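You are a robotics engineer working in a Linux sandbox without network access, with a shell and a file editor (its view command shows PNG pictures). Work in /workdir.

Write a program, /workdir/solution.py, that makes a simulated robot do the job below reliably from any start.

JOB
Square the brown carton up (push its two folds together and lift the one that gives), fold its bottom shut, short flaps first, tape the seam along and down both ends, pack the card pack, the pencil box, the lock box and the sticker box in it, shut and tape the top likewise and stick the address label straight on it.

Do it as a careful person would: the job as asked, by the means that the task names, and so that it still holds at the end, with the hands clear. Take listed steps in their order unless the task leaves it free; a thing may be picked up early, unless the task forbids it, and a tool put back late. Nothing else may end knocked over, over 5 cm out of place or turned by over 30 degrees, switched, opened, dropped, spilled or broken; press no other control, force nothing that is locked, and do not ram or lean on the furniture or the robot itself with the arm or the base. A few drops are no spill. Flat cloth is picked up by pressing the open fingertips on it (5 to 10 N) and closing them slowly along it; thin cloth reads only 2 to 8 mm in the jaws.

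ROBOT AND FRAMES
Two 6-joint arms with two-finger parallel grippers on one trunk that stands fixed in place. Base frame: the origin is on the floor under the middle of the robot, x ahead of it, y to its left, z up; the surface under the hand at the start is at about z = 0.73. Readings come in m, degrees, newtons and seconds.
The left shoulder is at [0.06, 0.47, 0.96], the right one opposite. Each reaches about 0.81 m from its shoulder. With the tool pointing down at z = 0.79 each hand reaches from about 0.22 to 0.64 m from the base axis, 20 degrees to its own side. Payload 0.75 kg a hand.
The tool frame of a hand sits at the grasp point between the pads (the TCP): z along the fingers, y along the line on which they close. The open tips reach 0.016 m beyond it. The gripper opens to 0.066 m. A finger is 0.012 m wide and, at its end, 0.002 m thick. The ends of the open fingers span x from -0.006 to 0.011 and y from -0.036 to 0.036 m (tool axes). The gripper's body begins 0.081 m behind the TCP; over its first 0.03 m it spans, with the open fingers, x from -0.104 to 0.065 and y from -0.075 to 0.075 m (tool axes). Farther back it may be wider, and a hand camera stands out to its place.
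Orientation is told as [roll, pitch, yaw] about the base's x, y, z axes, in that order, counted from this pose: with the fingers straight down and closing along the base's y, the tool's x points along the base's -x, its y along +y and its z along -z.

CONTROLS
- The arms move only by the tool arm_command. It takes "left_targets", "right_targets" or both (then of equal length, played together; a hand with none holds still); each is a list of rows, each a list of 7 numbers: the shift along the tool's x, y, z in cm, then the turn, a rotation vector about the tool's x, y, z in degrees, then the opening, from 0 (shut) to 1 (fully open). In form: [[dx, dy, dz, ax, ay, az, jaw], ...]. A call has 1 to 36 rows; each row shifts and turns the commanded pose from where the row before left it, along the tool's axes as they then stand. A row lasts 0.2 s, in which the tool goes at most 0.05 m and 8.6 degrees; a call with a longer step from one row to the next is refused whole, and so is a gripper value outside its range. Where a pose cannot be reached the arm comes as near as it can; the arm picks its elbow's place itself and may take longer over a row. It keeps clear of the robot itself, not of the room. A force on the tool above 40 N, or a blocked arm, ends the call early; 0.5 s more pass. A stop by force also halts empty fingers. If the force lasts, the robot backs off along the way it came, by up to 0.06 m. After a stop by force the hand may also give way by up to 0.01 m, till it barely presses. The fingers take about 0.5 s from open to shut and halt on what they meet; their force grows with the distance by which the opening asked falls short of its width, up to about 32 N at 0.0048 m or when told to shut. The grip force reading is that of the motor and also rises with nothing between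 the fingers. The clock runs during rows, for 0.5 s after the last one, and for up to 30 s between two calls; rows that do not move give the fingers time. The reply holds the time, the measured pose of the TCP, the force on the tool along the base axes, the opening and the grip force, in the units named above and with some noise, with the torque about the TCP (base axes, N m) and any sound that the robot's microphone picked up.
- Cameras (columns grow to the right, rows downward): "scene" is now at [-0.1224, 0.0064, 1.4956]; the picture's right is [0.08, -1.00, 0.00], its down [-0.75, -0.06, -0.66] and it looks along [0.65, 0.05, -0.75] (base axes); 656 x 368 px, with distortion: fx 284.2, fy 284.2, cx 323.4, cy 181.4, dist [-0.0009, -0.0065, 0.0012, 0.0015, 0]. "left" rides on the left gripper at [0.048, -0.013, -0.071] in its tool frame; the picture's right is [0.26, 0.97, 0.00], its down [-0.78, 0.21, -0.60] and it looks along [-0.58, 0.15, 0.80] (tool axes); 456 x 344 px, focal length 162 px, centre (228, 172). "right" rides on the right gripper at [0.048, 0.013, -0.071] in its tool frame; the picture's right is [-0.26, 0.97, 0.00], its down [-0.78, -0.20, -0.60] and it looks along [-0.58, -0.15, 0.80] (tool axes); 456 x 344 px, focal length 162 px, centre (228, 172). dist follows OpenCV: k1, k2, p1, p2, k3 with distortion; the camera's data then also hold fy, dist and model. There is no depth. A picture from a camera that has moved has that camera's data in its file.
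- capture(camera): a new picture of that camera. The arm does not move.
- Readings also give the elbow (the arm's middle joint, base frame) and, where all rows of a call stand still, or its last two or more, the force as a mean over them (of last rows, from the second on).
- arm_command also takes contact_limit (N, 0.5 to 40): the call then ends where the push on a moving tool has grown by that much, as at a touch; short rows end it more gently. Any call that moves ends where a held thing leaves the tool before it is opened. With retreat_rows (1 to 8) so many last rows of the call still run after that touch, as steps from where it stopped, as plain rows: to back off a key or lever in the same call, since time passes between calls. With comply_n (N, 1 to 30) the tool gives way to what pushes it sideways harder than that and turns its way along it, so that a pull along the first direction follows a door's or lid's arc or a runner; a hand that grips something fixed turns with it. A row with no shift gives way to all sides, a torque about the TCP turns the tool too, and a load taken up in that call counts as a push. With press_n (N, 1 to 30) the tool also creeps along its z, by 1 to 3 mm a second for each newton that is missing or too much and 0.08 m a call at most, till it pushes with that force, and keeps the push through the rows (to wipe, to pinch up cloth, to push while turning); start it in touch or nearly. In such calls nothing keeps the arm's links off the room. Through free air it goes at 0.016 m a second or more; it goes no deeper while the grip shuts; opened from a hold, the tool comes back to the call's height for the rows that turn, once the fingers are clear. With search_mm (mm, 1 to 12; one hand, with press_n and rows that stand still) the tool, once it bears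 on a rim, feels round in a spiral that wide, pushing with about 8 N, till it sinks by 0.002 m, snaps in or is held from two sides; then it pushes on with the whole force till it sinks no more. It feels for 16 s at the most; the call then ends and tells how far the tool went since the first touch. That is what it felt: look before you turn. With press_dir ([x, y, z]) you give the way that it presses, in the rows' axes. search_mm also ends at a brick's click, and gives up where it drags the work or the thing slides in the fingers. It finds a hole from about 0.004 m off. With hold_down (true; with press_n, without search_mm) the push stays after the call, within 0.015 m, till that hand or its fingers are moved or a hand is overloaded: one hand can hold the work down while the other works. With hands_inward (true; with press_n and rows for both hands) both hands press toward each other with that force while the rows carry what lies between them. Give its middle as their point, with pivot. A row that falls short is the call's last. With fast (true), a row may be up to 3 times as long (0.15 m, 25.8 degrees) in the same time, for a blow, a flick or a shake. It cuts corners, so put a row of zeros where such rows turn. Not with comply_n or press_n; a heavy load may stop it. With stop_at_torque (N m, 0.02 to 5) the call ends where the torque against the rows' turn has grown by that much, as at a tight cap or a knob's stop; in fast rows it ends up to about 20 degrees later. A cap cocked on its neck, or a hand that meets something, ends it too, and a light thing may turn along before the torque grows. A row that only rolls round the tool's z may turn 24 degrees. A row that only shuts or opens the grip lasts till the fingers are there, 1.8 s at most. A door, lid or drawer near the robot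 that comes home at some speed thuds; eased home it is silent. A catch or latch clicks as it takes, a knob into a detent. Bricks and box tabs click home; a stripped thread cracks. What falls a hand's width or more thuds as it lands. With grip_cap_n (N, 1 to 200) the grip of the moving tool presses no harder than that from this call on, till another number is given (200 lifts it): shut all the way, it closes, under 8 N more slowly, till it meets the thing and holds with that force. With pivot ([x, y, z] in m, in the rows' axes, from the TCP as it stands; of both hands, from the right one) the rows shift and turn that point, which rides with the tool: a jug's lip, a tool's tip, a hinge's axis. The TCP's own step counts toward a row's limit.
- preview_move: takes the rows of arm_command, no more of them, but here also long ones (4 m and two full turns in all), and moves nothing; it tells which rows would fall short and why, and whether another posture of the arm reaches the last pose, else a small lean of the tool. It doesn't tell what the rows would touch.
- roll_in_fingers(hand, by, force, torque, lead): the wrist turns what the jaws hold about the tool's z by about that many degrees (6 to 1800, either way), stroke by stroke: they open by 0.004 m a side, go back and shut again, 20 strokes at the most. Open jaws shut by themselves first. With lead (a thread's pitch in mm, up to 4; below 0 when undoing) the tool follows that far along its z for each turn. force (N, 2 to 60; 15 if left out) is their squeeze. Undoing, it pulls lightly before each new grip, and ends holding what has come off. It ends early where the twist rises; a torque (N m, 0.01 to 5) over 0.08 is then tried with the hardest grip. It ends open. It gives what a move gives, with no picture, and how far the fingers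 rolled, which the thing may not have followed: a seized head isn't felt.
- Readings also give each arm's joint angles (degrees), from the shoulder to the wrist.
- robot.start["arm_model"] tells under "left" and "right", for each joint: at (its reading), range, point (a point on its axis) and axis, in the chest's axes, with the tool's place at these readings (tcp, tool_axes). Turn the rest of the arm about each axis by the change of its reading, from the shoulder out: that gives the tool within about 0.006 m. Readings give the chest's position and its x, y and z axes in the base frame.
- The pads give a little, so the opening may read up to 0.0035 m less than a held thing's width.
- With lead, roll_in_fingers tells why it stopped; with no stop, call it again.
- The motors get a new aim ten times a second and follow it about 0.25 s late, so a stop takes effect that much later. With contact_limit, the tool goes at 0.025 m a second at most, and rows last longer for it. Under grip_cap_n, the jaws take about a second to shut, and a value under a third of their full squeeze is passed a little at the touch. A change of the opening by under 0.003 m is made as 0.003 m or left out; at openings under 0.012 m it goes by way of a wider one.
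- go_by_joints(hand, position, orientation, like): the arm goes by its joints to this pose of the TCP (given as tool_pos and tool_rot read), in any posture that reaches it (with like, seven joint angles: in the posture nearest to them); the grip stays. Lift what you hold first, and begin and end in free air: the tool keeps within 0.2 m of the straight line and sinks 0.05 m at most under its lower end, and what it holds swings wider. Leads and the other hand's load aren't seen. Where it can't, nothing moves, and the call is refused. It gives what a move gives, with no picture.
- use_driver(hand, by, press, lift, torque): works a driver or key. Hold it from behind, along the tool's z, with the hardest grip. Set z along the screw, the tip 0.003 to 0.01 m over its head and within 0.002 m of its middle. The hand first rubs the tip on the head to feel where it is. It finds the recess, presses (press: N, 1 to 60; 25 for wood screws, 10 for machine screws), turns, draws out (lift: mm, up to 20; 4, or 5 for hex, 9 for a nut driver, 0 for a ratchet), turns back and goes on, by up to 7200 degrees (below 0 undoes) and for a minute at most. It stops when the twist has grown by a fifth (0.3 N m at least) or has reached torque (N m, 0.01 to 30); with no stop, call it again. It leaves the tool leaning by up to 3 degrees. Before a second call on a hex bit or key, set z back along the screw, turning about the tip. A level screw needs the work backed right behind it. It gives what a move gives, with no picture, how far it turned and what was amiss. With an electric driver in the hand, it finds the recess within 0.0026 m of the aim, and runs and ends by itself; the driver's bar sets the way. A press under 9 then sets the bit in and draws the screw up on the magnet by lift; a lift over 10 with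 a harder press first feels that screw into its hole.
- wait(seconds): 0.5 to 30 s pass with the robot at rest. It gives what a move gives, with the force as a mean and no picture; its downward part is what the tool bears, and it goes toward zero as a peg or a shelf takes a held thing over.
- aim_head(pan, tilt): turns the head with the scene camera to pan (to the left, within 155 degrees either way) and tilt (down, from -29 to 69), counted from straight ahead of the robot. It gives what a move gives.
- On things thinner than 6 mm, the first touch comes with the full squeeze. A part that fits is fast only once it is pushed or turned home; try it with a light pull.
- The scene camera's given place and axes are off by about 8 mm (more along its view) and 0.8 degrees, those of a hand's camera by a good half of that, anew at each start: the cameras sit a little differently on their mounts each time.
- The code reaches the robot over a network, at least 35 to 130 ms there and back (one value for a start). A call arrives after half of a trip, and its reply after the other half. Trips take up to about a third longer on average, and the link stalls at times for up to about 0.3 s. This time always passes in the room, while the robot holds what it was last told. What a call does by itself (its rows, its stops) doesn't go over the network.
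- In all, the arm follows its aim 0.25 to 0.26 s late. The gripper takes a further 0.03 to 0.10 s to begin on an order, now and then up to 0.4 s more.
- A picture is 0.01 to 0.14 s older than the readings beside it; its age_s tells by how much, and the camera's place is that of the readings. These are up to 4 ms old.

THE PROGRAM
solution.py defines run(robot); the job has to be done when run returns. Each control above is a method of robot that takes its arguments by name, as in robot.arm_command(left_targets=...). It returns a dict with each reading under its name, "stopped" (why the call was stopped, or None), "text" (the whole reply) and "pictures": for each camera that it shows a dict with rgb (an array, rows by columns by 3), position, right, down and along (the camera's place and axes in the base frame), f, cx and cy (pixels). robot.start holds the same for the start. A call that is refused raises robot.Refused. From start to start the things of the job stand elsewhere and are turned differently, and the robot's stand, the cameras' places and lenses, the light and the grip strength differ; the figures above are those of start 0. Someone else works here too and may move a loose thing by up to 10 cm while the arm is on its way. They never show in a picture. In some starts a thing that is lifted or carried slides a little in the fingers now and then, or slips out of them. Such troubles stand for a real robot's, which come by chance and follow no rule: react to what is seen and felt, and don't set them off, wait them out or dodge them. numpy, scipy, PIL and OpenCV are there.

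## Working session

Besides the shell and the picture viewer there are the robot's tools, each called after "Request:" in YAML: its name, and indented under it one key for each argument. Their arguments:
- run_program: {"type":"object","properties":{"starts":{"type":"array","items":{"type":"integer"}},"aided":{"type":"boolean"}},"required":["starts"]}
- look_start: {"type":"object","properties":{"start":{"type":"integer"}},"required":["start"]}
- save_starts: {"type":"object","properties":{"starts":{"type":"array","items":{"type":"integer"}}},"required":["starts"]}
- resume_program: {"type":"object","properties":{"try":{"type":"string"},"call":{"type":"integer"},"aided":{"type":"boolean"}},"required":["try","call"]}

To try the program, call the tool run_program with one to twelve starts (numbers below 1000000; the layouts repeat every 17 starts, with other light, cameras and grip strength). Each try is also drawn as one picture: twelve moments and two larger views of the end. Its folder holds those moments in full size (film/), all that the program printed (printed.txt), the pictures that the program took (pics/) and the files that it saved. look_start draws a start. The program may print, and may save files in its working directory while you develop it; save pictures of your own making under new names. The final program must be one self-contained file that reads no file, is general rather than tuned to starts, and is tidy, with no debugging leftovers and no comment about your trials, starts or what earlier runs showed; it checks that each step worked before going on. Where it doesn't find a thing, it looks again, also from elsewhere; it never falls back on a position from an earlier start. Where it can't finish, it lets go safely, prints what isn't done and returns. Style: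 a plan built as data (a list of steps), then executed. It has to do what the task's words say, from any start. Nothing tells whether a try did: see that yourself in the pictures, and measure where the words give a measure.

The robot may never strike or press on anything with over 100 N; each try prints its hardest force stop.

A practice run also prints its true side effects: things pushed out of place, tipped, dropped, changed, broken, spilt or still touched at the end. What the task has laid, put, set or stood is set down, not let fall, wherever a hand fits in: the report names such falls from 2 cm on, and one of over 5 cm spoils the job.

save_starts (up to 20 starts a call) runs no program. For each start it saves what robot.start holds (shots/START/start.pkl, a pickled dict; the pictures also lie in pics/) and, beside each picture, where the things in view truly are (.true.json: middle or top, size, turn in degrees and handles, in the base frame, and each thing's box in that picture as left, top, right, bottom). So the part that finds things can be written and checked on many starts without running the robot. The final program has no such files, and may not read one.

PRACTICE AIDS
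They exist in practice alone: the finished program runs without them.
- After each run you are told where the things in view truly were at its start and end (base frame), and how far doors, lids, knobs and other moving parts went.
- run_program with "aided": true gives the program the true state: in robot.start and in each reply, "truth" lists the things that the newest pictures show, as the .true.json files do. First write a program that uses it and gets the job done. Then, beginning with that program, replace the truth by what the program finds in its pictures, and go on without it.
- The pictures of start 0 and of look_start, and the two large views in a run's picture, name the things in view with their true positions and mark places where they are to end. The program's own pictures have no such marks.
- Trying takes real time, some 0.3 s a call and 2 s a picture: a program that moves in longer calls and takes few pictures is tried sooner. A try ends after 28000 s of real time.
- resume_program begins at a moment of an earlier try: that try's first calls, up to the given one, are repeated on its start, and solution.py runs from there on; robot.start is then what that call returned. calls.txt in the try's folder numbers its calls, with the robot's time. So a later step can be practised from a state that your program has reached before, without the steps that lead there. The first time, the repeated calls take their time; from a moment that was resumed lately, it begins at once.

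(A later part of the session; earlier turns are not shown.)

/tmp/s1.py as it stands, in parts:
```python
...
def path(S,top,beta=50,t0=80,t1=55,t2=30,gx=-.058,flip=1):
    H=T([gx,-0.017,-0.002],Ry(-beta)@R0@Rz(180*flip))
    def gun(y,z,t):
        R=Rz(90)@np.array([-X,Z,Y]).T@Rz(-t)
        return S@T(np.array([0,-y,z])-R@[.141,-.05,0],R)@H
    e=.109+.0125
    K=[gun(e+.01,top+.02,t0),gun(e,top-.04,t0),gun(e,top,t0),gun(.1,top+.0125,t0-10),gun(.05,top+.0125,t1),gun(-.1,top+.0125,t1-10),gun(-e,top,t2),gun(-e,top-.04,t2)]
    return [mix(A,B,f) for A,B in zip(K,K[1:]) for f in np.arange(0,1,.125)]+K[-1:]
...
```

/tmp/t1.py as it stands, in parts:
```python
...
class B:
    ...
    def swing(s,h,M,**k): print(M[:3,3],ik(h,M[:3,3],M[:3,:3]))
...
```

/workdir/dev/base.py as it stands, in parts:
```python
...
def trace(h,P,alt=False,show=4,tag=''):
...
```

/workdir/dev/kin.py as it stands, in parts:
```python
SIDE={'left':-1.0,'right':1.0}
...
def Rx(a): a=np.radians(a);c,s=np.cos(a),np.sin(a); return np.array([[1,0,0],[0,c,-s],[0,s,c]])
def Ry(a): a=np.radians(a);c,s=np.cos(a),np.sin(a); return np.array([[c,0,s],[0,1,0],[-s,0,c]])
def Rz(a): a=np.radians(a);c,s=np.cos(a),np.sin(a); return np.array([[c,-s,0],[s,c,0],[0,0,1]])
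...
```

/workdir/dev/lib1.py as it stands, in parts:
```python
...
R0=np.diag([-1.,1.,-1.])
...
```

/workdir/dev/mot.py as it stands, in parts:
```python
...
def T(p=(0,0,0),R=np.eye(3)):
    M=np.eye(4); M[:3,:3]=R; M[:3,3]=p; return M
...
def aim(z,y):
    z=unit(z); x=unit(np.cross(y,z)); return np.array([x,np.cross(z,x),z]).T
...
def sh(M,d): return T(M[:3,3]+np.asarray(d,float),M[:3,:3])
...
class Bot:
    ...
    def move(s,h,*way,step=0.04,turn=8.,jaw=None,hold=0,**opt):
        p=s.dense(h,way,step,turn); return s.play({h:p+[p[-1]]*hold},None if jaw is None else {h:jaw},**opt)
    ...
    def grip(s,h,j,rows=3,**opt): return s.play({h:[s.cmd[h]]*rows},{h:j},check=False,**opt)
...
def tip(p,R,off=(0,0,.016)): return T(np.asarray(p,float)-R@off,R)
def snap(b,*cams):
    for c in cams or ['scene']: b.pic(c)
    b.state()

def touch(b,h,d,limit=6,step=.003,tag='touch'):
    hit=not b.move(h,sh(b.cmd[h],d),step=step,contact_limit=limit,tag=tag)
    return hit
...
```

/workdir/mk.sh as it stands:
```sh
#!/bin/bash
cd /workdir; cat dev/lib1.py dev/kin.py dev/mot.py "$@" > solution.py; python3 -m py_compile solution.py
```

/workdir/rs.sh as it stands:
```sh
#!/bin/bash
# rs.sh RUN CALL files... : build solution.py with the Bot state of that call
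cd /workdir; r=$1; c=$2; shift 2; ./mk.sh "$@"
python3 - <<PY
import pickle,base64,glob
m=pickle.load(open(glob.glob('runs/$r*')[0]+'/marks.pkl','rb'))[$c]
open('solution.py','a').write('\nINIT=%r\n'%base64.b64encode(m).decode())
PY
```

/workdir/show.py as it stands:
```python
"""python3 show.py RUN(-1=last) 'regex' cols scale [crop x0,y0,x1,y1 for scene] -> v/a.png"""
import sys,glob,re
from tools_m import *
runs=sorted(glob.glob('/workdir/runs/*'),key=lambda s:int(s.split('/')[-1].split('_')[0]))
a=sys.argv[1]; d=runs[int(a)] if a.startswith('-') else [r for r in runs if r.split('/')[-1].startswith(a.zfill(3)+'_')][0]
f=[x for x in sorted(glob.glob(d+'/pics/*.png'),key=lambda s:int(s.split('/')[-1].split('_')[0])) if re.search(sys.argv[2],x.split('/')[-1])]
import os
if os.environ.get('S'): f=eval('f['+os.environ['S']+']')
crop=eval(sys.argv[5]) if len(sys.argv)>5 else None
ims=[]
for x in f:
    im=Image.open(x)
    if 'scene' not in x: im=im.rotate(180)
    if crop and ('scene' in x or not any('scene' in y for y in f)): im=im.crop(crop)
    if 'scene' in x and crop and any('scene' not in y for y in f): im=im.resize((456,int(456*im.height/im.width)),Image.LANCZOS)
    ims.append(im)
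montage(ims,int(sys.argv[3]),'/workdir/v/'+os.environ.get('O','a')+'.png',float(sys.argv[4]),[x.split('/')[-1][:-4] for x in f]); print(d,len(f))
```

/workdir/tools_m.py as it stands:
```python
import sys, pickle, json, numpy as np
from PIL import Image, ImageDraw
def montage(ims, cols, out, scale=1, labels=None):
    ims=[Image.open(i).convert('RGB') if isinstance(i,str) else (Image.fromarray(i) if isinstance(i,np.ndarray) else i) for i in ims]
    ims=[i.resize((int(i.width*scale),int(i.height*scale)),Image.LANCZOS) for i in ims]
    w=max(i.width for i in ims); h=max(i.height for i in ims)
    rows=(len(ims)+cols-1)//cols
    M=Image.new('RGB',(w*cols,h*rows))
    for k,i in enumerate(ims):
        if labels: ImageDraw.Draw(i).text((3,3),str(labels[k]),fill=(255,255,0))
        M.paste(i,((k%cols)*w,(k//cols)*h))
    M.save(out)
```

```bash
cd /workdir; cat runs/062*/printed.txt | cut -c1-200 | grep -v TRUE | head -32; python3 show.py -1 'left' 3 2 '[110,120,340,320]'
```

```text
#329 461s  l at 431,157,864 err 6,-3,2 F 1,-0,2 gap 20.0 q 60,31,117,-104,58,58
#330 462s  l at 471,132,820 err 1,-2,-1 F -2,4,3 gap 20.0 q 58,46,105,-113,64,63
#331 464s  l at 498,130,820 err 1,-4,-1 F -3,4,4 gap 20.0 q 54,48,101,-115,62,62
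    {'centre': [0.53, 0.16, 0.806], 'yaw': -90.0, 'tilt': 0, 'foot_top_z': [0.805, 0.806]} [0.583, 0.16, 0.767] None [-0.13, 0.01, 0.05]
#333 465s  l at 498,130,819 err 1,-4,-1 F -3,3,2 gap 0.4 q 54,48,101,-115,62,61
    {'centre': [0.53, 0.161, 0.808], 'yaw': -89.0, 'tilt': 18, 'foot_top_z': [0.797, 0.819]} [0.583, 0.16, 0.767] None [-0.07, -0.08, 0.07]
#335 467s  l at 500,132,821 err -2,-2,-14 F -2,0,-4 gap 0.4 q 52,42,101,-103,48,48
    {'centre': [0.527, 0.16, 0.807], 'yaw': -89.0, 'tilt': 24, 'foot_top_z': [0.794, 0.821]} [0.583, 0.16, 0.767] None [-0.02, -0.08, 0.03]
#337 469s  l at 507,136,831 err -3,-0,-15 F -1,-0,-3 gap 0.4 q 48,37,96,-75,36,18
    {'centre': [0.531, 0.157, 0.816], 'yaw': -89.0, 'tilt': 8, 'foot_top_z': [0.805, 0.827]} [0.583, 0.16, 0.767] None [-0.08, -0.03, 0.03]
#339 471s  l at 518,138,845 err -3,-2,-12 F -3,2,-2 gap 0.4 q 44,36,85,-39,40,-20
    {'centre': [0.538, 0.155, 0.824], 'yaw': -89.0, 'tilt': 22, 'foot_top_z': [0.805, 0.843]} [0.583, 0.16, 0.767] None [-0.07, -0.07, 0.0]
#341 473s  l at 529,142,864 err -2,-4,-3 F -6,4,1 gap 0.4 q 40,38,75,-21,50,-38
    {'centre': [0.545, 0.157, 0.838], 'yaw': -89.0, 'tilt': 35, 'foot_top_z': [0.813, 0.863]} [0.583, 0.16, 0.767] None [-0.05, -0.05, 0.06]
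#343 475s  l at 540,149,874 err -1,-3,-3 F -8,5,0 gap 0.4 q 38,40,68,-14,57,-46
    {'centre': [0.553, 0.163, 0.846], 'yaw': -89.0, 'tilt': 40, 'foot_top_z': [0.82, 0.872]} [0.583, 0.16, 0.767] None [-0.02, -0.07, 0.04]
#345 477s  l at 547,157,879 err -2,-3,-7 F -6,4,-1 gap 0.4 q 37,40,67,-13,59,-48
    {'centre': [0.56, 0.171, 0.851], 'yaw': -89.0, 'tilt': 40, 'foot_top_z': [0.825, 0.878]} [0.583, 0.16, 0.767] None [-0.03, -0.08, 0.07]
#347 480s  l at 552,157,899 err -2,-3,-12 F -4,2,-2 gap 0.4 q 36,40,63,-12,63,-49
    {'centre': [0.566, 0.171, 0.872], 'yaw': -89.0, 'tilt': 41, 'foot_top_z': [0.846, 0.898]} [0.583, 0.16, 0.767] None [-0.01, -0.06, 0.07]
    {'centre': [0.566, 0.171, 0.872], 'yaw': -89.0, 'tilt': 41, 'foot_top_z': [0.846, 0.899]} [0.583, 0.16, 0.767] None [-0.01, -0.06, 0.07]
real 47                                                                                                                                                                                                 
/workdir/runs/062_start12 9
```

View /workdir/v/a.png

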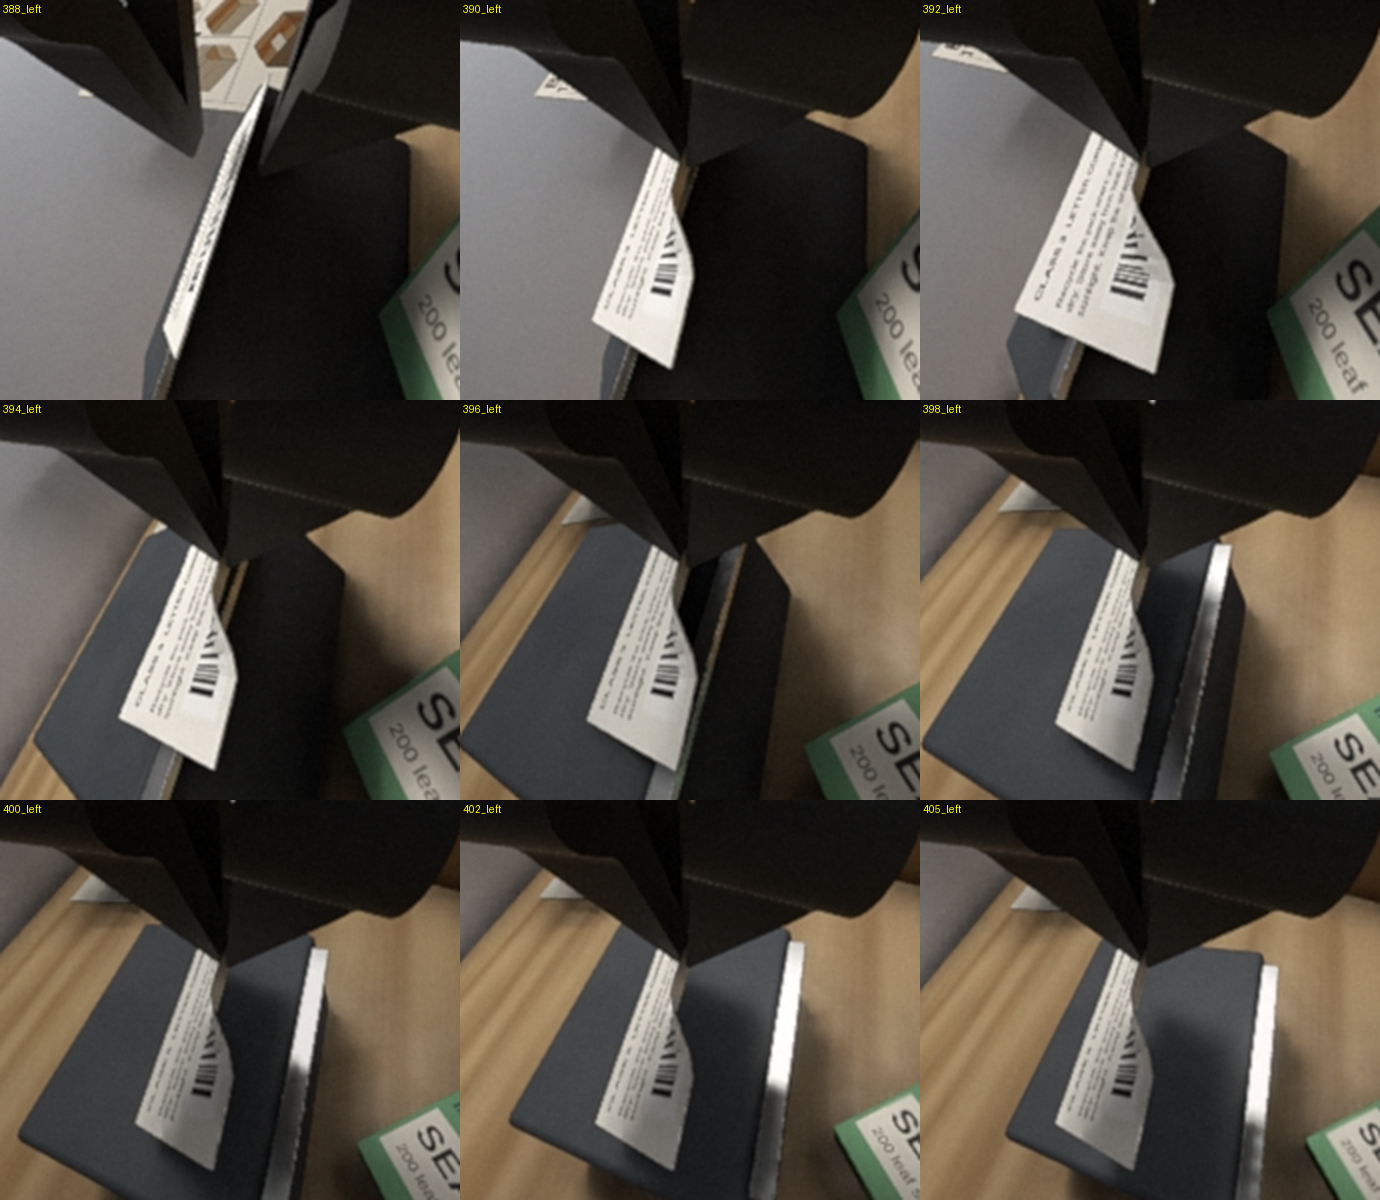

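```bash
cd /workdir
cat > dev/e38.py <<'E'
def body(b):
    def lab(*c):
        snap(b,*c); print('   ',{k:v for k,v in b.fresh.get('address label',{}).items() if k not in('name','box','size')},b.r.get('heard'),b.r['left_moment'])
    S=T([.457,-.09,.90],Rz(-23))
    G=lambda p,yaw=0:Rz(yaw)@Ry(p)@aim(X,Z)
    P=lambda x,y,z,p=29:S@tip([x,y,z],G(p))
    b.move('left',sh(b.cmd['left'],[-.05,0,.1])); b.swing('left',P(-.03,.015,.06)); lab('left','scene')
    b.move('left',P(-.03,.015,.025),step=.008); lab('left','scene')
    touch(b,'left',[0,0,-.035],limit=4); lab('left','scene')
    t=b.fresh['address label']; c=np.array(t['centre']); c[2]=.9
    Q=lambda d:T(c,S[:3,:3])@tip(d,Rz(100)@Ry(-25)@R0)
    b.swing('right',sh(Q([0,0,.1]),[0,-.12,0]),jaw=0); b.swing('right',Q([.015,0,.04])); b.move('right',Q([.015,0,.02]),step=.01); touch(b,'right',[0,0,-.035],limit=8); lab('left','scene')
    b.grip('left',.15); lab('left')
    b.move('left',b.cmd['left']@T([0,0,-.015]),step=.003); lab('left')
    b.move('left',b.cmd['left']@T([0,0,-.04]),step=.005); lab('left')
    b.move('right',sh(b.cmd['right'],[0,0,.05]),step=.01); lab('left','right','scene')
E
tail -3 runs/062*/calls.txt | cut -c1-100; ./rs.sh 062 349 dev/e38.py
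```

```text
347 479.9 s arm_command
348 480.0 s capture
349 480.1 s capture
```

Request:
resume_program:
  try: "062_start12"
  call: 349
  aided: true

```text
start 12: the program ran to its end; ended at 509 s after 26 calls; force stops 0; side effects: none; picture: runs/063_start12/film.png
truly, at the start (base frame, m): card pack middle [0.282, 0.125, 0.742], turned -87.0 degrees; brown carton inside top [0.347, -0.075, 0.808], turned -90.0 degrees; pencil box middle [0.469, 0.301, 0.739], turned 163.0 degrees; lock box middle [0.365, 0.3, 0.746], turned 152.0 degrees; sticker box middle [0.468, 0.176, 0.744], turned 128.0 degrees; address label middle [0.53, 0.16, 0.806], turned -90.0 degrees; brown carton left bottom flap middle [0.307, -0.045, 0.738], turned to 0.0 degrees (shut 90.0, open 0.0); brown carton front bottom flap middle [0.303, -0.075, 0.732], turned to 0.0 degrees (shut 90.0, open 0.0); brown carton left wall middle [0.387, -0.045, 0.738], turned to 2.0 degrees (shut 90.0, open 0.0); brown carton back bottom flap middle [0.303, -0.225, 0.741], turned to 0.0 degrees (shut 90.0, open 0.0); brown carton back wall middle [0.387, -0.225, 0.741], turned to 178.0 degrees (shut 90.0, open 0.0); brown carton left top flap middle [0.467, -0.045, 0.738], turned to 0.0 degrees (shut 90.0, open 0.0); brown carton front top flap middle [0.471, -0.075, 0.732], turned to 0.0 degrees (shut 90.0, open 0.0); label feeder middle [0.583, 0.16, 0.767], turned -90.0 degrees; brown carton back top flap middle [0.471, -0.225, 0.741], turned to 0.0 degrees (shut 90.0, open 0.0)
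truly, at the end (base frame, m): brown carton middle [0.425, -0.158, 0.851], turned -24.0 degrees; card pack middle [0.281, 0.13, 0.742], turned -85.0 degrees; brown carton inside top [0.456, -0.088, 0.891], turned -24.0 degrees; pencil box middle [0.469, 0.301, 0.739], turned 163.0 degrees; lock box middle [0.365, 0.3, 0.746], turned 152.0 degrees; sticker box middle [0.471, 0.181, 0.744], turned 128.0 degrees; address label middle [0.461, -0.052, 0.9], turned -113.0 degrees; brown carton left bottom flap middle [0.393, -0.06, 0.893], turned to 89.9 degrees (shut 90.0, open 0.0); brown carton back bottom flap middle [0.471, -0.052, 0.897], turned to 90.2 degrees (shut 90.0, open 0.0); brown carton left wall middle [0.358, -0.045, 0.851], turned to 90.1 degrees (shut 90.0, open 0.0); brown carton front bottom flap middle [0.44, -0.123, 0.897], turned to 89.9 degrees (shut 90.0, open 0.0); brown carton right bottom flap middle [0.519, -0.115, 0.893], turned to 89.9 degrees (shut 90.0, open 0.0); brown carton back wall middle [0.486, -0.017, 0.851], turned to 89.9 degrees (shut 90.0, open 0.0); brown carton right wall middle [0.554, -0.13, 0.851], turned to 90.1 degrees (shut 90.0, open 0.0); brown carton left top flap middle [0.357, -0.045, 0.772], turned to -1.1 degrees (shut 90.0, open 0.0); brown carton front top flap middle [0.425, -0.158, 0.768], turned to 0.6 degrees (shut 90.0, open 0.0)
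truly, parts that move: brown carton left bottom flap turns from 90 (shut) to 0 (open) degrees: 0 at the start, 0 to 90 on the way, 89.9 at the end; brown carton front bottom flap turns from 90 (shut) to 0 (open) degrees: 0 at the start, 0 to 89.9 on the way, 89.9 at the end; brown carton left wall turns from 90 (shut) to 0 (open) degrees: 2 at the start, 2 to 90.1 on the way, 90.1 at the end; brown carton back bottom flap turns from 90 (shut) to 0 (open) degrees: 0 at the start, 0 to 90.3 on the way, 90.2 at the end; brown carton back wall turns from 90 (shut) to 0 (open) degrees: 178 at the start, 89.9 to 178 on the way, 89.9 at the end; brown carton left top flap turns from 90 (shut) to 0 (open) degrees: 0 at the start, -1.2 to 0 on the way, -1.1 at the end; brown carton front top flap turns from 90 (shut) to 0 (open) degrees: 0 at the start, 0 to 0.8 on the way, 0.6 at the end; brown carton back top flap turns from 90 (shut) to 0 (open) degrees: 0 at the start, 0 to 1.2 on the way, 0.9 at the end
: 0, 'foot_top_z': [0.899, 0.904]} None [0.04, 0.0, -0.16]
#370 507s  l at 387,-42,936 err 9,-2,-7 F 3,-8,-2 gap 10.4 q 70,33,85,-76,42,10
   TRUE  BBF=90 FBF=90 LBF=90 LW=90 carton[0.426, -0.158, 0.851] y-23.0 t90 inside[0.456, -0.087, 0.891] y-23.0 t
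    {'centre': [0.462, -0.051, 0.9], 'yaw': -113.0, 'tilt': 0, 'foot_top_z': [0.899, 0.901]} None [0.05, -0.02, -0.15]
#372 508s  r at 471,-65,961 err -6,1,-13 F 0,0,-3 gap 0.0 q 39,33,65,18,64,-43
   TRUE  BBF=90 FBF=90 LBF=90 LW=90 RBF=90 carton[0.425, -0.158, 0.851] y-24.0 t90 inside[0.456, -0.088, 0.891] y-24.0 t
    {'centre': [0.461, -0.052, 0.9], 'yaw': -113.0, 'tilt': 0, 'foot_top_z': [0.899, 0.901]} None [0.02, -0.02, -0.12]
real 70
```

```bash
cd /workdir; cat runs/063*/printed.txt | cut -c1-200 | grep -v TRUE | head -32; python3 show.py -1 'left|right' 3 1
```

```text
#350 481s  l at 509,159,997 err 5,-1,-14 F 5,-3,0 gap 0.4 q 39,28,63,-12,74,-49
#351 484s  l at 427,-62,973 err 5,-3,5 F 0,-2,2 gap 0.4 q 66,36,73,-68,41,-4
    {'centre': [0.459, -0.056, 0.95], 'yaw': -114.0, 'tilt': 34, 'foot_top_z': [0.93, 0.969]} None [0.07, -0.02, 0.06]
#354 486s  l at 428,-63,938 err 6,-4,5 F 1,-2,1 gap 0.4 q 66,39,75,-74,39,4
    {'centre': [0.461, -0.055, 0.916], 'yaw': -113.0, 'tilt': 30, 'foot_top_z': [0.899, 0.934]} None [0.11, 0.01, 0.06]
#357 489s touch l at 428,-62,916 err 5,-3,0 F 2,-1,1 gap 0.4 q 66,41,76,-78,38,8
    {'centre': [0.464, -0.054, 0.905], 'yaw': -114.0, 'tilt': 2, 'foot_top_z': [0.899, 0.911]} None [0.0, -0.14, -0.11]
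#360 496s  r at 456,-184,1014 err -6,-4,-1 F -6,-3,-2 gap 0.0 q 28,15,83,21,67,-54
#361 497s  r at 467,-68,955 err -9,-2,0 F -8,-5,-2 gap 0.0 q 39,32,67,18,63,-44
#362 498s  r at 471,-66,941 err -5,0,7 F 0,-0,3 gap 0.0 q 39,33,68,18,60,-44
#363 501s touch r at 473,-64,924 err -3,3,0 F -1,-1,1 gap 0.0 q 39,34,70,19,56,-46
    {'centre': [0.464, -0.052, 0.905], 'yaw': -113.0, 'tilt': 0, 'foot_top_z': [0.899, 0.911]} None [0.14, -0.04, 0.01]
#366 503s  l at 429,-60,917 err 7,-1,1 F -0,0,1 gap 10.0 q 66,41,76,-76,39,7
    {'centre': [0.463, -0.052, 0.903], 'yaw': -113.0, 'tilt': 0, 'foot_top_z': [0.899, 0.908]} None [0.05, 0.0, -0.04]
#368 504s  l at 421,-54,918 err 11,-0,-6 F 3,-8,-1 gap 10.4 q 67,39,78,-76,40,8
    {'centre': [0.462, -0.051, 0.901], 'yaw': -113.0, 'tilt': 0, 'foot_top_z': [0.899, 0.904]} None [0.04, 0.0, -0.16]
#370 507s  l at 387,-42,936 err 9,-2,-7 F 3,-8,-2 gap 10.4 q 70,33,85,-76,42,10
    {'centre': [0.462, -0.051, 0.9], 'yaw': -113.0, 'tilt': 0, 'foot_top_z': [0.899, 0.901]} None [0.05, -0.02, -0.15]
#372 508s  r at 471,-65,961 err -6,1,-13 F 0,0,-3 gap 0.0 q 39,33,65,18,64,-43
    {'centre': [0.461, -0.052, 0.9], 'yaw': -113.0, 'tilt': 0, 'foot_top_z': [0.899, 0.901]} None [0.02, -0.02, -0.12]
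real 70                                                                                                                                                                                                 
/workdir/runs/063_start12 9
```

View /workdir/v/a.png

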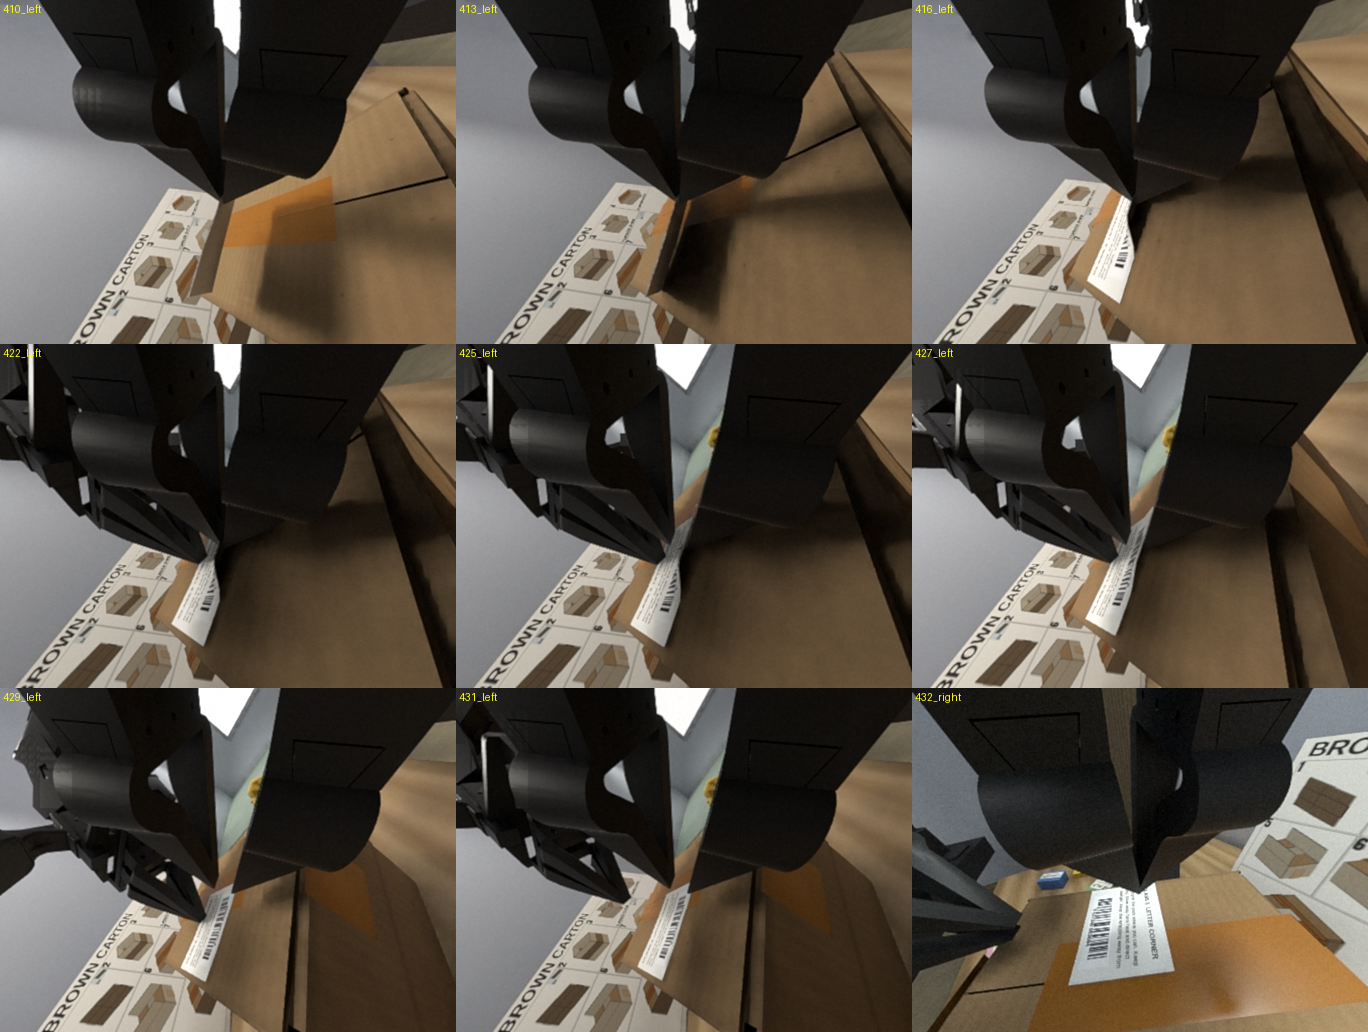

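```bash
cd /workdir
cat dev/an_cam.py | head -60; cat dev/an_kp2.py | head -30; cat dev/vis0.py dev/base.py dev/fake.py
```

```text
import json,pickle,numpy as np,sys
sys.path.insert(0,'dev')
from lib1 import *
from scipy.optimize import least_squares
np.set_printoptions(precision=1,suppress=True,linewidth=170)
def corners(t):
    c=np.array(t['centre']);s=np.array(t['size'])/2;R=Rot.from_euler('z',t['yaw'],degrees=True).as_matrix()
    return np.array([c+R@(s*[i,j,k]) for i in(-1,1) for j in(-1,1) for k in(-1,1)])
for cam in ['scene','left','right']:
  for s in range(17):
    st=pickle.load(open(f'shots/{s}/start.pkl','rb'));p=st['pictures'][cam]
    T=json.load(open(f'shots/{s}/pics/000_{cam}.true.json'))['things']
    T=[t for t in T if 'box' in t and 'size' in t and t['name'] in('card pack','pencil box','lock box','sticker box','address label','brown carton')]
    H,W=p['rgb'].shape[:2]
    Rc=np.array([p['right'],p['down'],p['along']]).T
    def res(x,prior=True):
        R=Rot.from_rotvec(x[3:],degrees=True).as_matrix()@Rc; o=p['position']+x[:3]/1000; out=[]
        for t in T:
            q=(corners(t)-o)@R
            uv=cv2.projectPoints(q,np.zeros(3),np.zeros(3),np.array([[p['f'],0,p['cx']],[0,p.get('fy',p['f']),p['cy']],[0,0,1]]),np.array(p.get('dist',np.zeros(5)),float))[0][:,0]
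            b=[uv[:,0].min(),uv[:,1].min(),uv[:,0].max(),uv[:,1].max()]
            for k in range(4):
                if 0<t['box'][k]<[W,H][k%2]: out.append(b[k]-t['box'][k])
        return np.r_[out,x[:3]/30,x[3:]/10]
    if len(T)<3: continue
    r=least_squares(res,np.zeros(6),loss='soft_l1')
    if cam=='scene': print(cam,s,len(T),r.x[:3],r.x[3:],'rms',np.sqrt(np.mean(r.fun**2)).round(2),'before',np.sqrt(np.mean(res(np.zeros(6))**2)).round(1),p['dist'])
    else:
        pt,Rt=pose(st,cam)
        dR=Rot.from_rotvec(r.x[3:],degrees=True).as_matrix()
        tcp=(p['position']+r.x[:3]/1000+dR@(pt-p['position'])-pt)*1000
        print(cam,s,len(T),'dcam',r.x[:3],'rot',r.x[3:],'dtcp',tcp,'rms',np.sqrt(np.mean(r.fun**2)).round(2),'waist',st[cam+'_joint angles'][0], (Rt.T@(p['position']-pt)*1000))
exec(open('/workdir/dev/base.py').read())
import glob
D=[]
for run in sorted(glob.glob('runs/0[2-4]*')):
    try: L=pickle.load(open(run+'/log.pkl','rb')); M=pickle.load(open(run+'/marks.pkl','rb'))
    except Exception: continue
    n0=min(M)-1; ok={h:True for h in SIDE}
    for i,(n,k,r) in enumerate(L[1:]):
        if n!='arm_command' or n0+i+1 not in M: continue
        if r['stopped']: break
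        cmd=pickle.loads(M[n0+i+1])['cmd']
        for h in SIDE:
            if h+'_targets' not in k: continue
            q=joints(r,h); qc=solve(h,cmd[h],q); qm=solve(h,T(*pose(r,h)),q)
            if qc is None or qm is None or abs(q[4])<25: continue
            tau=jac(h,q).T@np.r_[r[h+'_ft_force'],r[h+'_moment']]
            if np.abs(qm-qc).max()<8: D.append((qm-qc,tau,q-qm))
dq,t,e=(np.array(x) for x in zip(*D)); print(len(dq),'joint reading - ik(tool)',e.std(0))
for j in range(6):
    A=np.c_[t[:,j],np.ones(len(t))]; c=np.linalg.lstsq(A,dq[:,j],rcond=None)[0]; print(j,c,'res',np.std(A@c-dq[:,j]).round(2),'sd',dq[:,j].std().round(2),'tau range',t[:,j].min().round(1),t[:,j].max().round(1))
    o=np.argsort(t[:,j]); print('   ',[(round(t[k,j],1),round(dq[k,j],1)) for k in o[[0,1,2,4,8,30,100,170,240,310,-9,-5,-3,-2,-1]]].__repr__().replace('np.float64',''))
import json,numpy as np,cv2
from PIL import Image
def loadpic(path):
    p=json.load(open(path.replace('.png','.json')))
    for k in('position','right','down','along'): p[k]=np.array(p[k])
    p['rgb']=np.array(Image.open(path).convert('RGB')); return p
def proj(p,X):
    X=np.asarray(X,float); q=(X-p['position'])@np.array([p['right'],p['down'],p['along']]).T
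    x,y=q[...,0]/q[...,2],q[...,1]/q[...,2]
    if 'dist' in p:
        k1,k2,p1,p2,k3=p['dist']; r2=x*x+y*y; g=1+k1*r2+k2*r2**2+k3*r2**3
        x,y=x*g+2*p1*x*y+p2*(r2+2*x*x),y*g+p1*(r2+2*y*y)+2*p2*x*y
    return np.stack([p['f']*x+p['cx'],p.get('fy',p['f'])*y+p['cy']],-1)
def ortho(p,o,ex,ey,ur,vr,res=0.0005,grid=0.02):
    u=np.arange(ur[0],ur[1],res);v=np.arange(vr[1],vr[0],-res);U,V=np.meshgrid(u,v)
    uv=proj(p,np.array(o)+U[...,None]*np.array(ex)+V[...,None]*np.array(ey)).astype(np.float32)
    im=cv2.remap(p['rgb'],uv[...,0]-.5,uv[...,1]-.5,cv2.INTER_CUBIC)
    if grid:
        for a in np.arange(np.ceil(ur[0]/grid),ur[1]/grid):
            for b in np.arange(np.ceil(vr[0]/grid),vr[1]/grid):
                c=(int((a*grid-ur[0])/res),int((vr[1]-b*grid)/res)); cv2.circle(im,c,1 if (a%5 or b%5) else 3,(0,255,255),-1)
    return im
exec(open('/workdir/dev/lib1.py').read()+open('/workdir/dev/kin.py').read()+open('/workdir/dev/mot.py').read())
def trace(h,P,alt=False,show=4,tag=''):
    q=solve(h,P[0])
    if q is None: print(tag,h,'start unreachable',ik(h,P[0][:3,3],P[0][:3,:3])[1]); return -99
    if alt: q=other(q)
    ms=[];qs=[];jump=0
    for M in P:
        q2,m=ik(h,M[:3,3],M[:3,:3],q); ms.append(m)
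        if q2 is not None: jump=max(jump,np.abs(q2-q).max()); q=q2
        qs.append(q2)
    if show: print(tag,h[0],'alt' if alt else '   ',f'min {min(ms):.0f}@{int(np.argmin(ms))} jump {jump:.0f} plate {min(map(plate,P))*1000:.0f} low {min(app(M,HULL)[:,2].min() for M in P)*1000-730:.0f} |',' | '.join('none' if qs[i] is None else ','.join(f'{v:.0f}' for v in qs[i]) for i in np.linspace(0,len(P)-1,show).astype(int)))
    return min(ms)
"""dry run of solution.py on a kinematic stand-in: python3 dev/fake.py START"""
import sys,pickle,json,copy,os
ns={}; exec(open('/workdir/solution.py').read(),ns); globals().update({k:v for k,v in ns.items() if not k.startswith('__')})
class Fake:
    class Refused(Exception): pass
    def __init__(s,n):
        s.start=pickle.load(open(f'/workdir/shots/{n}/start.pkl','rb')); tr={}
        for c in('scene','left','right'):
            for t in json.load(open(f'/workdir/shots/{n}/pics/000_{c}.true.json'))['things']: tr[t['name']]=t
        s.start['truth']=list(tr.values()); s.r=copy.copy(s.start); s.r['text']='a: 0'; s.M={h:T(*pose(s.r,h)) for h in SIDE}
    def arm_command(s,**k):
        s.r=dict(s.r)
        for h in SIDE:
            for row in k.get(h+'_targets',[]):
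                assert np.linalg.norm(row[:3])<=5*(3 if k.get('fast') else 1) and np.linalg.norm(row[3:6])<=8.6*(3 if k.get('fast') else 1),row
                s.M[h]=s.M[h]@T(np.array(row[:3])/100,rotm(row[3:6])); q,m=ik(h,s.M[h][:3,3],s.M[h][:3,:3],joints(s.r,h))
                if m<0: print('FAKE unreachable',h,q,m)
                if q is not None: s.r[h+'_joint angles']=list(np.insert(q,2,0))
                s.r[h+'_finger_gap']=round(row[6]*0.0659,4)
            s.r[h+'_tool_pos']=list(s.M[h][:3,3]); s.r[h+'_tool_rot']=list(torpy(s.M[h][:3,:3]))
        s.r['t']=round(s.r['t']+.5+.2*len(k.get('left_targets',k.get('right_targets'))),1); return s.r
    def __getattr__(s,n): return lambda **k: s.r
os.makedirs('/tmp/fake',exist_ok=True); os.chdir('/tmp/fake'); run(Fake(int(sys.argv[1])))
```

```bash
cd /workdir; cat > /tmp/t.py <<'E'
exec(open('/workdir/dev/base.py').read())
def flip(h,S,way,p0=12,p1=28):
    s=-SIDE[h]; out=[]
    def P(z,a,p,up):
        C=S@T([0,0,z],Rx(way*a))
        R=aim(-s*X,Y*s)  
        if R[2,0]<0: R=R@Rz(180)
        return C@tip([s*.079,0,0],Ry(-s*p*up)@R)
    for f in np.linspace(0,1,5): out.append(P(.124+.07*f,0,p0*(1-f),1))
    for a in np.arange(0,181,7.5): out.append(P(.194,a,0,1))
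    for f in np.linspace(0,1,8): out.append(P(.194-.14*f,180,p1*f,-1))
    return out
for az in(55,70,90):
  for way in(1,-1):
    for h in SIDE:
        trace(h,flip(h,T([.39,-.04,.73],Rz(az)),way),tag=f'{az} {way}')
E
python3 /tmp/t.py
```

```text
55 1 l     min -71@29 jump 8 plate 223 low 30 | 29,65,51,76,90,63 | 28,62,52,87,96,118 | 28,62,52,87,96,208 | 31,66,51,63,81,243
55 1 r     min -6@29 jump 8 plate 6 low 30 | 50,29,141,174,67,1 | 50,23,142,174,75,54 | 50,23,142,174,75,144 | 50,33,136,174,51,181
55 -1 l     min 4@37 jump 8 plate 232 low 30 | 29,65,51,76,90,63 | 28,62,52,87,96,13 | 28,62,52,87,96,-77 | 31,66,51,63,81,-117
55 -1 r     min -4@35 jump 8 plate 6 low 30 | 50,29,141,174,67,1 | 50,23,142,174,75,-51 | 50,23,142,174,75,-141 | 50,33,136,174,51,-179
70 1 l     min -58@37 jump 8 plate 167 low 30 | 29,51,82,87,75,48 | 28,47,83,95,84,102 | 28,47,83,95,84,192 | 31,53,80,76,63,233
70 1 r     min -16@29 jump 8 plate 35 low 30 | 34,30,135,141,66,9 | 34,25,137,142,75,64 | 34,25,137,142,75,154 | 37,34,131,140,50,191
70 -1 l     min 17@37 jump 8 plate 188 low 30 | 29,51,82,87,75,48 | 28,47,83,95,84,-3 | 28,47,83,95,84,-93 | 31,53,80,76,63,-127
70 -1 r     min 5@34 jump 8 plate 58 low 30 | 34,30,135,141,66,9 | 34,25,137,142,75,-41 | 34,25,137,142,75,-131 | 37,34,131,140,50,-169
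90 1 l     min -41@37 jump 8 plate 98 low 30 | 34,40,108,113,62,30 | 33,35,110,118,72,83 | 33,35,110,118,72,173 | 36,43,105,105,48,216
90 1 r     min -34@37 jump 8 plate 98 low 30 | 23,36,118,105,69,26 | 22,31,119,110,79,80 | 22,31,119,110,79,170 | 26,39,115,100,54,209
90 -1 l     min 25@29 jump 8 plate 127 low 30 | 34,40,108,113,62,30 | 33,35,110,118,72,-22 | 33,35,110,118,72,-112 | 36,43,105,105,48,-144
90 -1 r     min 22@32 jump 8 plate 127 low 30 | 23,36,118,105,69,26 | 22,31,119,110,79,-25 | 22,31,119,110,79,-115 | 26,39,115,100,54,-151
```

```bash
cd /workdir; cat dev/layouts.py | head -30; python3 - <<'E'
import json
for s in range(17):
    tr={}
    for c in('scene','left','right'):
        for t in json.load(open(f'shots/{s}/pics/000_{c}.true.json'))['things']: tr[t['name']]=t
    f=lambda n:(lambda t:'%4d,%4d,%4d'%(*[v*1000 for v in t.get('centre',t.get('top'))[:2]],t['yaw']))(tr[n]) if n in tr else '      -       '
    print('%2d'%s,' | '.join(f(n) for n in('brown carton inside','label feeder','red tape gun','card pack','pencil box','lock box','sticker box')),[n for n in tr if 'carton' not in n and n not in('label feeder','red tape gun','card pack','pencil box','lock box','sticker box','address label')])
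E
python3 - <<'E'
import sys; sys.path.insert(0,'/workdir')
from tools_m import *
ims=[Image.open(f'/workdir/shots/{s}/pics/000_scene.png').crop((110,40,560,340)) for s in range(17)]
montage(ims,4,'/workdir/v/a.png',1,[str(s) for s in range(17)])
E
```

```text
import json,numpy as np,cv2,sys
sys.path.insert(0,'/workdir')
from PIL import Image
def truth(n):
    tr={}
    for c in('right','left','scene'):
        for t in json.load(open(f'/workdir/shots/{n}/pics/000_{c}.true.json'))['things']: tr[t['name']]=t
    return tr
if __name__=='__main__':
  ims=[]
  for n in range(17):
    tr=truth(n); im=np.full((260,400,3),255,np.uint8); S=300
    P=lambda x,y:(int(200-y*S),int(270-x*S))
    for x in np.arange(0,1,.1): cv2.line(im,P(x,-.7),P(x,.7),(225,225,225))
    for y in np.arange(-.6,.7,.1): cv2.line(im,P(0,y),P(1,y),(225,225,225) if abs(y)>.01 else (170,170,170))
    cv2.line(im,P(.17,-.7),P(.17,.7),(0,0,0)); cv2.line(im,P(.5,-.7),P(.5,.7),(170,170,170))
    def rect(c,s,yaw,col,off=(0,0)):
        a=np.radians(yaw); R=np.array([[np.cos(a),-np.sin(a)],[np.sin(a),np.cos(a)]])
        q=[np.array(c[:2])+R@(np.array([i*s[0]/2,j*s[1]/2])+off) for i,j in((1,1),(1,-1),(-1,-1),(-1,1))]
        cv2.polylines(im,[np.array([P(*p) for p in q])],True,col,1,cv2.LINE_AA)
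    for k,col in{'card pack':(255,0,200),'pencil box':(200,160,0),'lock box':(0,0,255),'sticker box':(0,160,0),'label feeder':(0,0,0),'address label':(120,120,120),'carton leaflet':(90,90,90),'red tape gun':(255,0,0)}.items():
        if k in tr: rect(tr[k]['centre'],tr[k]['size'],tr[k]['yaw'],col)
    if 'red tape gun' in tr: cv2.circle(im,P(*tr['red tape gun']['handles'][0][:2]),3,(255,0,0),-1)
    c=tr['brown carton inside']; rect(c['top'],(.36,.244),c['yaw'],(150,90,30),(.075,.04))
    cv2.putText(im,str(n),(5,20),0,.7,(0,0,0)); ims.append(im)
    f=lambda k:(tr[k]['centre'][:2],tr[k]['yaw']) if k in tr else None
    print(n,'feeder',f('label feeder'),'leaflet',f('carton leaflet'),'gun',f('red tape gun'),'carton',c['top'][:2],c['yaw'])
  ims+=[ims[0]*0]*3
  Image.fromarray(np.vstack([np.hstack(ims[i:i+4]) for i in range(0,20,4)])).save('/workdir/v/a.png')
 0  407,   0,-134 |  481, 194, -79 |       -        |  397, 423, -14 |  278, 277, 106 |  389, 323, -43 |  323, 151,-155 []
 1  450,-191, -76 |       -        |       -        |  416,  91,  20 |  361, 190,-179 |  307, 102, -22 |  537,  92,  92 []
 2  292,-221, -84 |  598,  48, -96 |       -        |  332, 184, 138 |  416,   5,-109 |  463, 171, -12 |  318,  35,  61 []
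 3  321,-129,-107 |  560, 107, -72 |       -        |  226,  67,  90 |  230, 187,-130 |  367, 175,-114 |  324,  70, -90 []
 4  347,-125, -90 |  583, 110, -90 |       -        |  268, 144, -98 |  395,  68,  -7 |  321, 248,  62 |  466, 265, -93 []
 5  397,-175, -90 |  633,  60, -90 |       -        |  358,  52,-109 |  478,  19, 134 |  330, 179, 126 |  502, 180,  69 []
 6  474,-180,-103 |  647, 138, -60 |       -        |  413, 239,  15 |  509,  35,-113 |  508, 134,   0 |  314,  10,-122 []
 7  397,-225, -90 |       -        |  456,-626,  10 |  388, -25, -67 |  510, -33,  86 |  345, 160, -77 |  440, 176,-127 []
 8  447,-125, -90 |  683, 110, -90 |       -        |  426, 295, -21 |  541,  98, 105 |  379,  31, -77 |  402, 201,-108 []
 9  373,-123,-111 |  578,  81,-101 |       -        |  446,  98,  72 |  336, 124, 105 |  489, 228, 178 |  289, 298, -57 []
10  278,-132, -70 |  585, 154, -81 |       -        |  396, 122, 142 |  384, 336,  -3 |  345, 268, 172 |  587,  22, 108 []
11  286, -66, -88 |  604, 193, -93 |       -        |  430, 313, 121 |  443, 170, 156 |  320, 303, -75 |  286, 120,-159 []
12  347, -75, -90 |  583, 160, -90 |       -        |  282, 125, -87 |  469, 301, 163 |  365, 300, 152 |  468, 176, 128 []
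13  306,-185, -77 |  576,  34, -66 |  474,-565,  24 |  321,  11, -82 |  429,  49,  82 |  369, 176, -16 |  507, 195,-141 []
14  447, -75, -90 |       -        |       -        |  382, 125, -87 |  550,  74,  -6 |  482, 229,  33 |  477, 318, -27 []
15  404,-254, -99 |  583,  10, -90 |  406,-626,  10 |  281, -81,-132 |  401,  50,-128 |  466, -69,-179 |  407, 171, 117 []
16  376, -96,-102 |  598,  93,-104 |       -        |  267,  75, -86 |  305, 257,  88 |  425, 158, 114 |  502, 262,  -9 []
```

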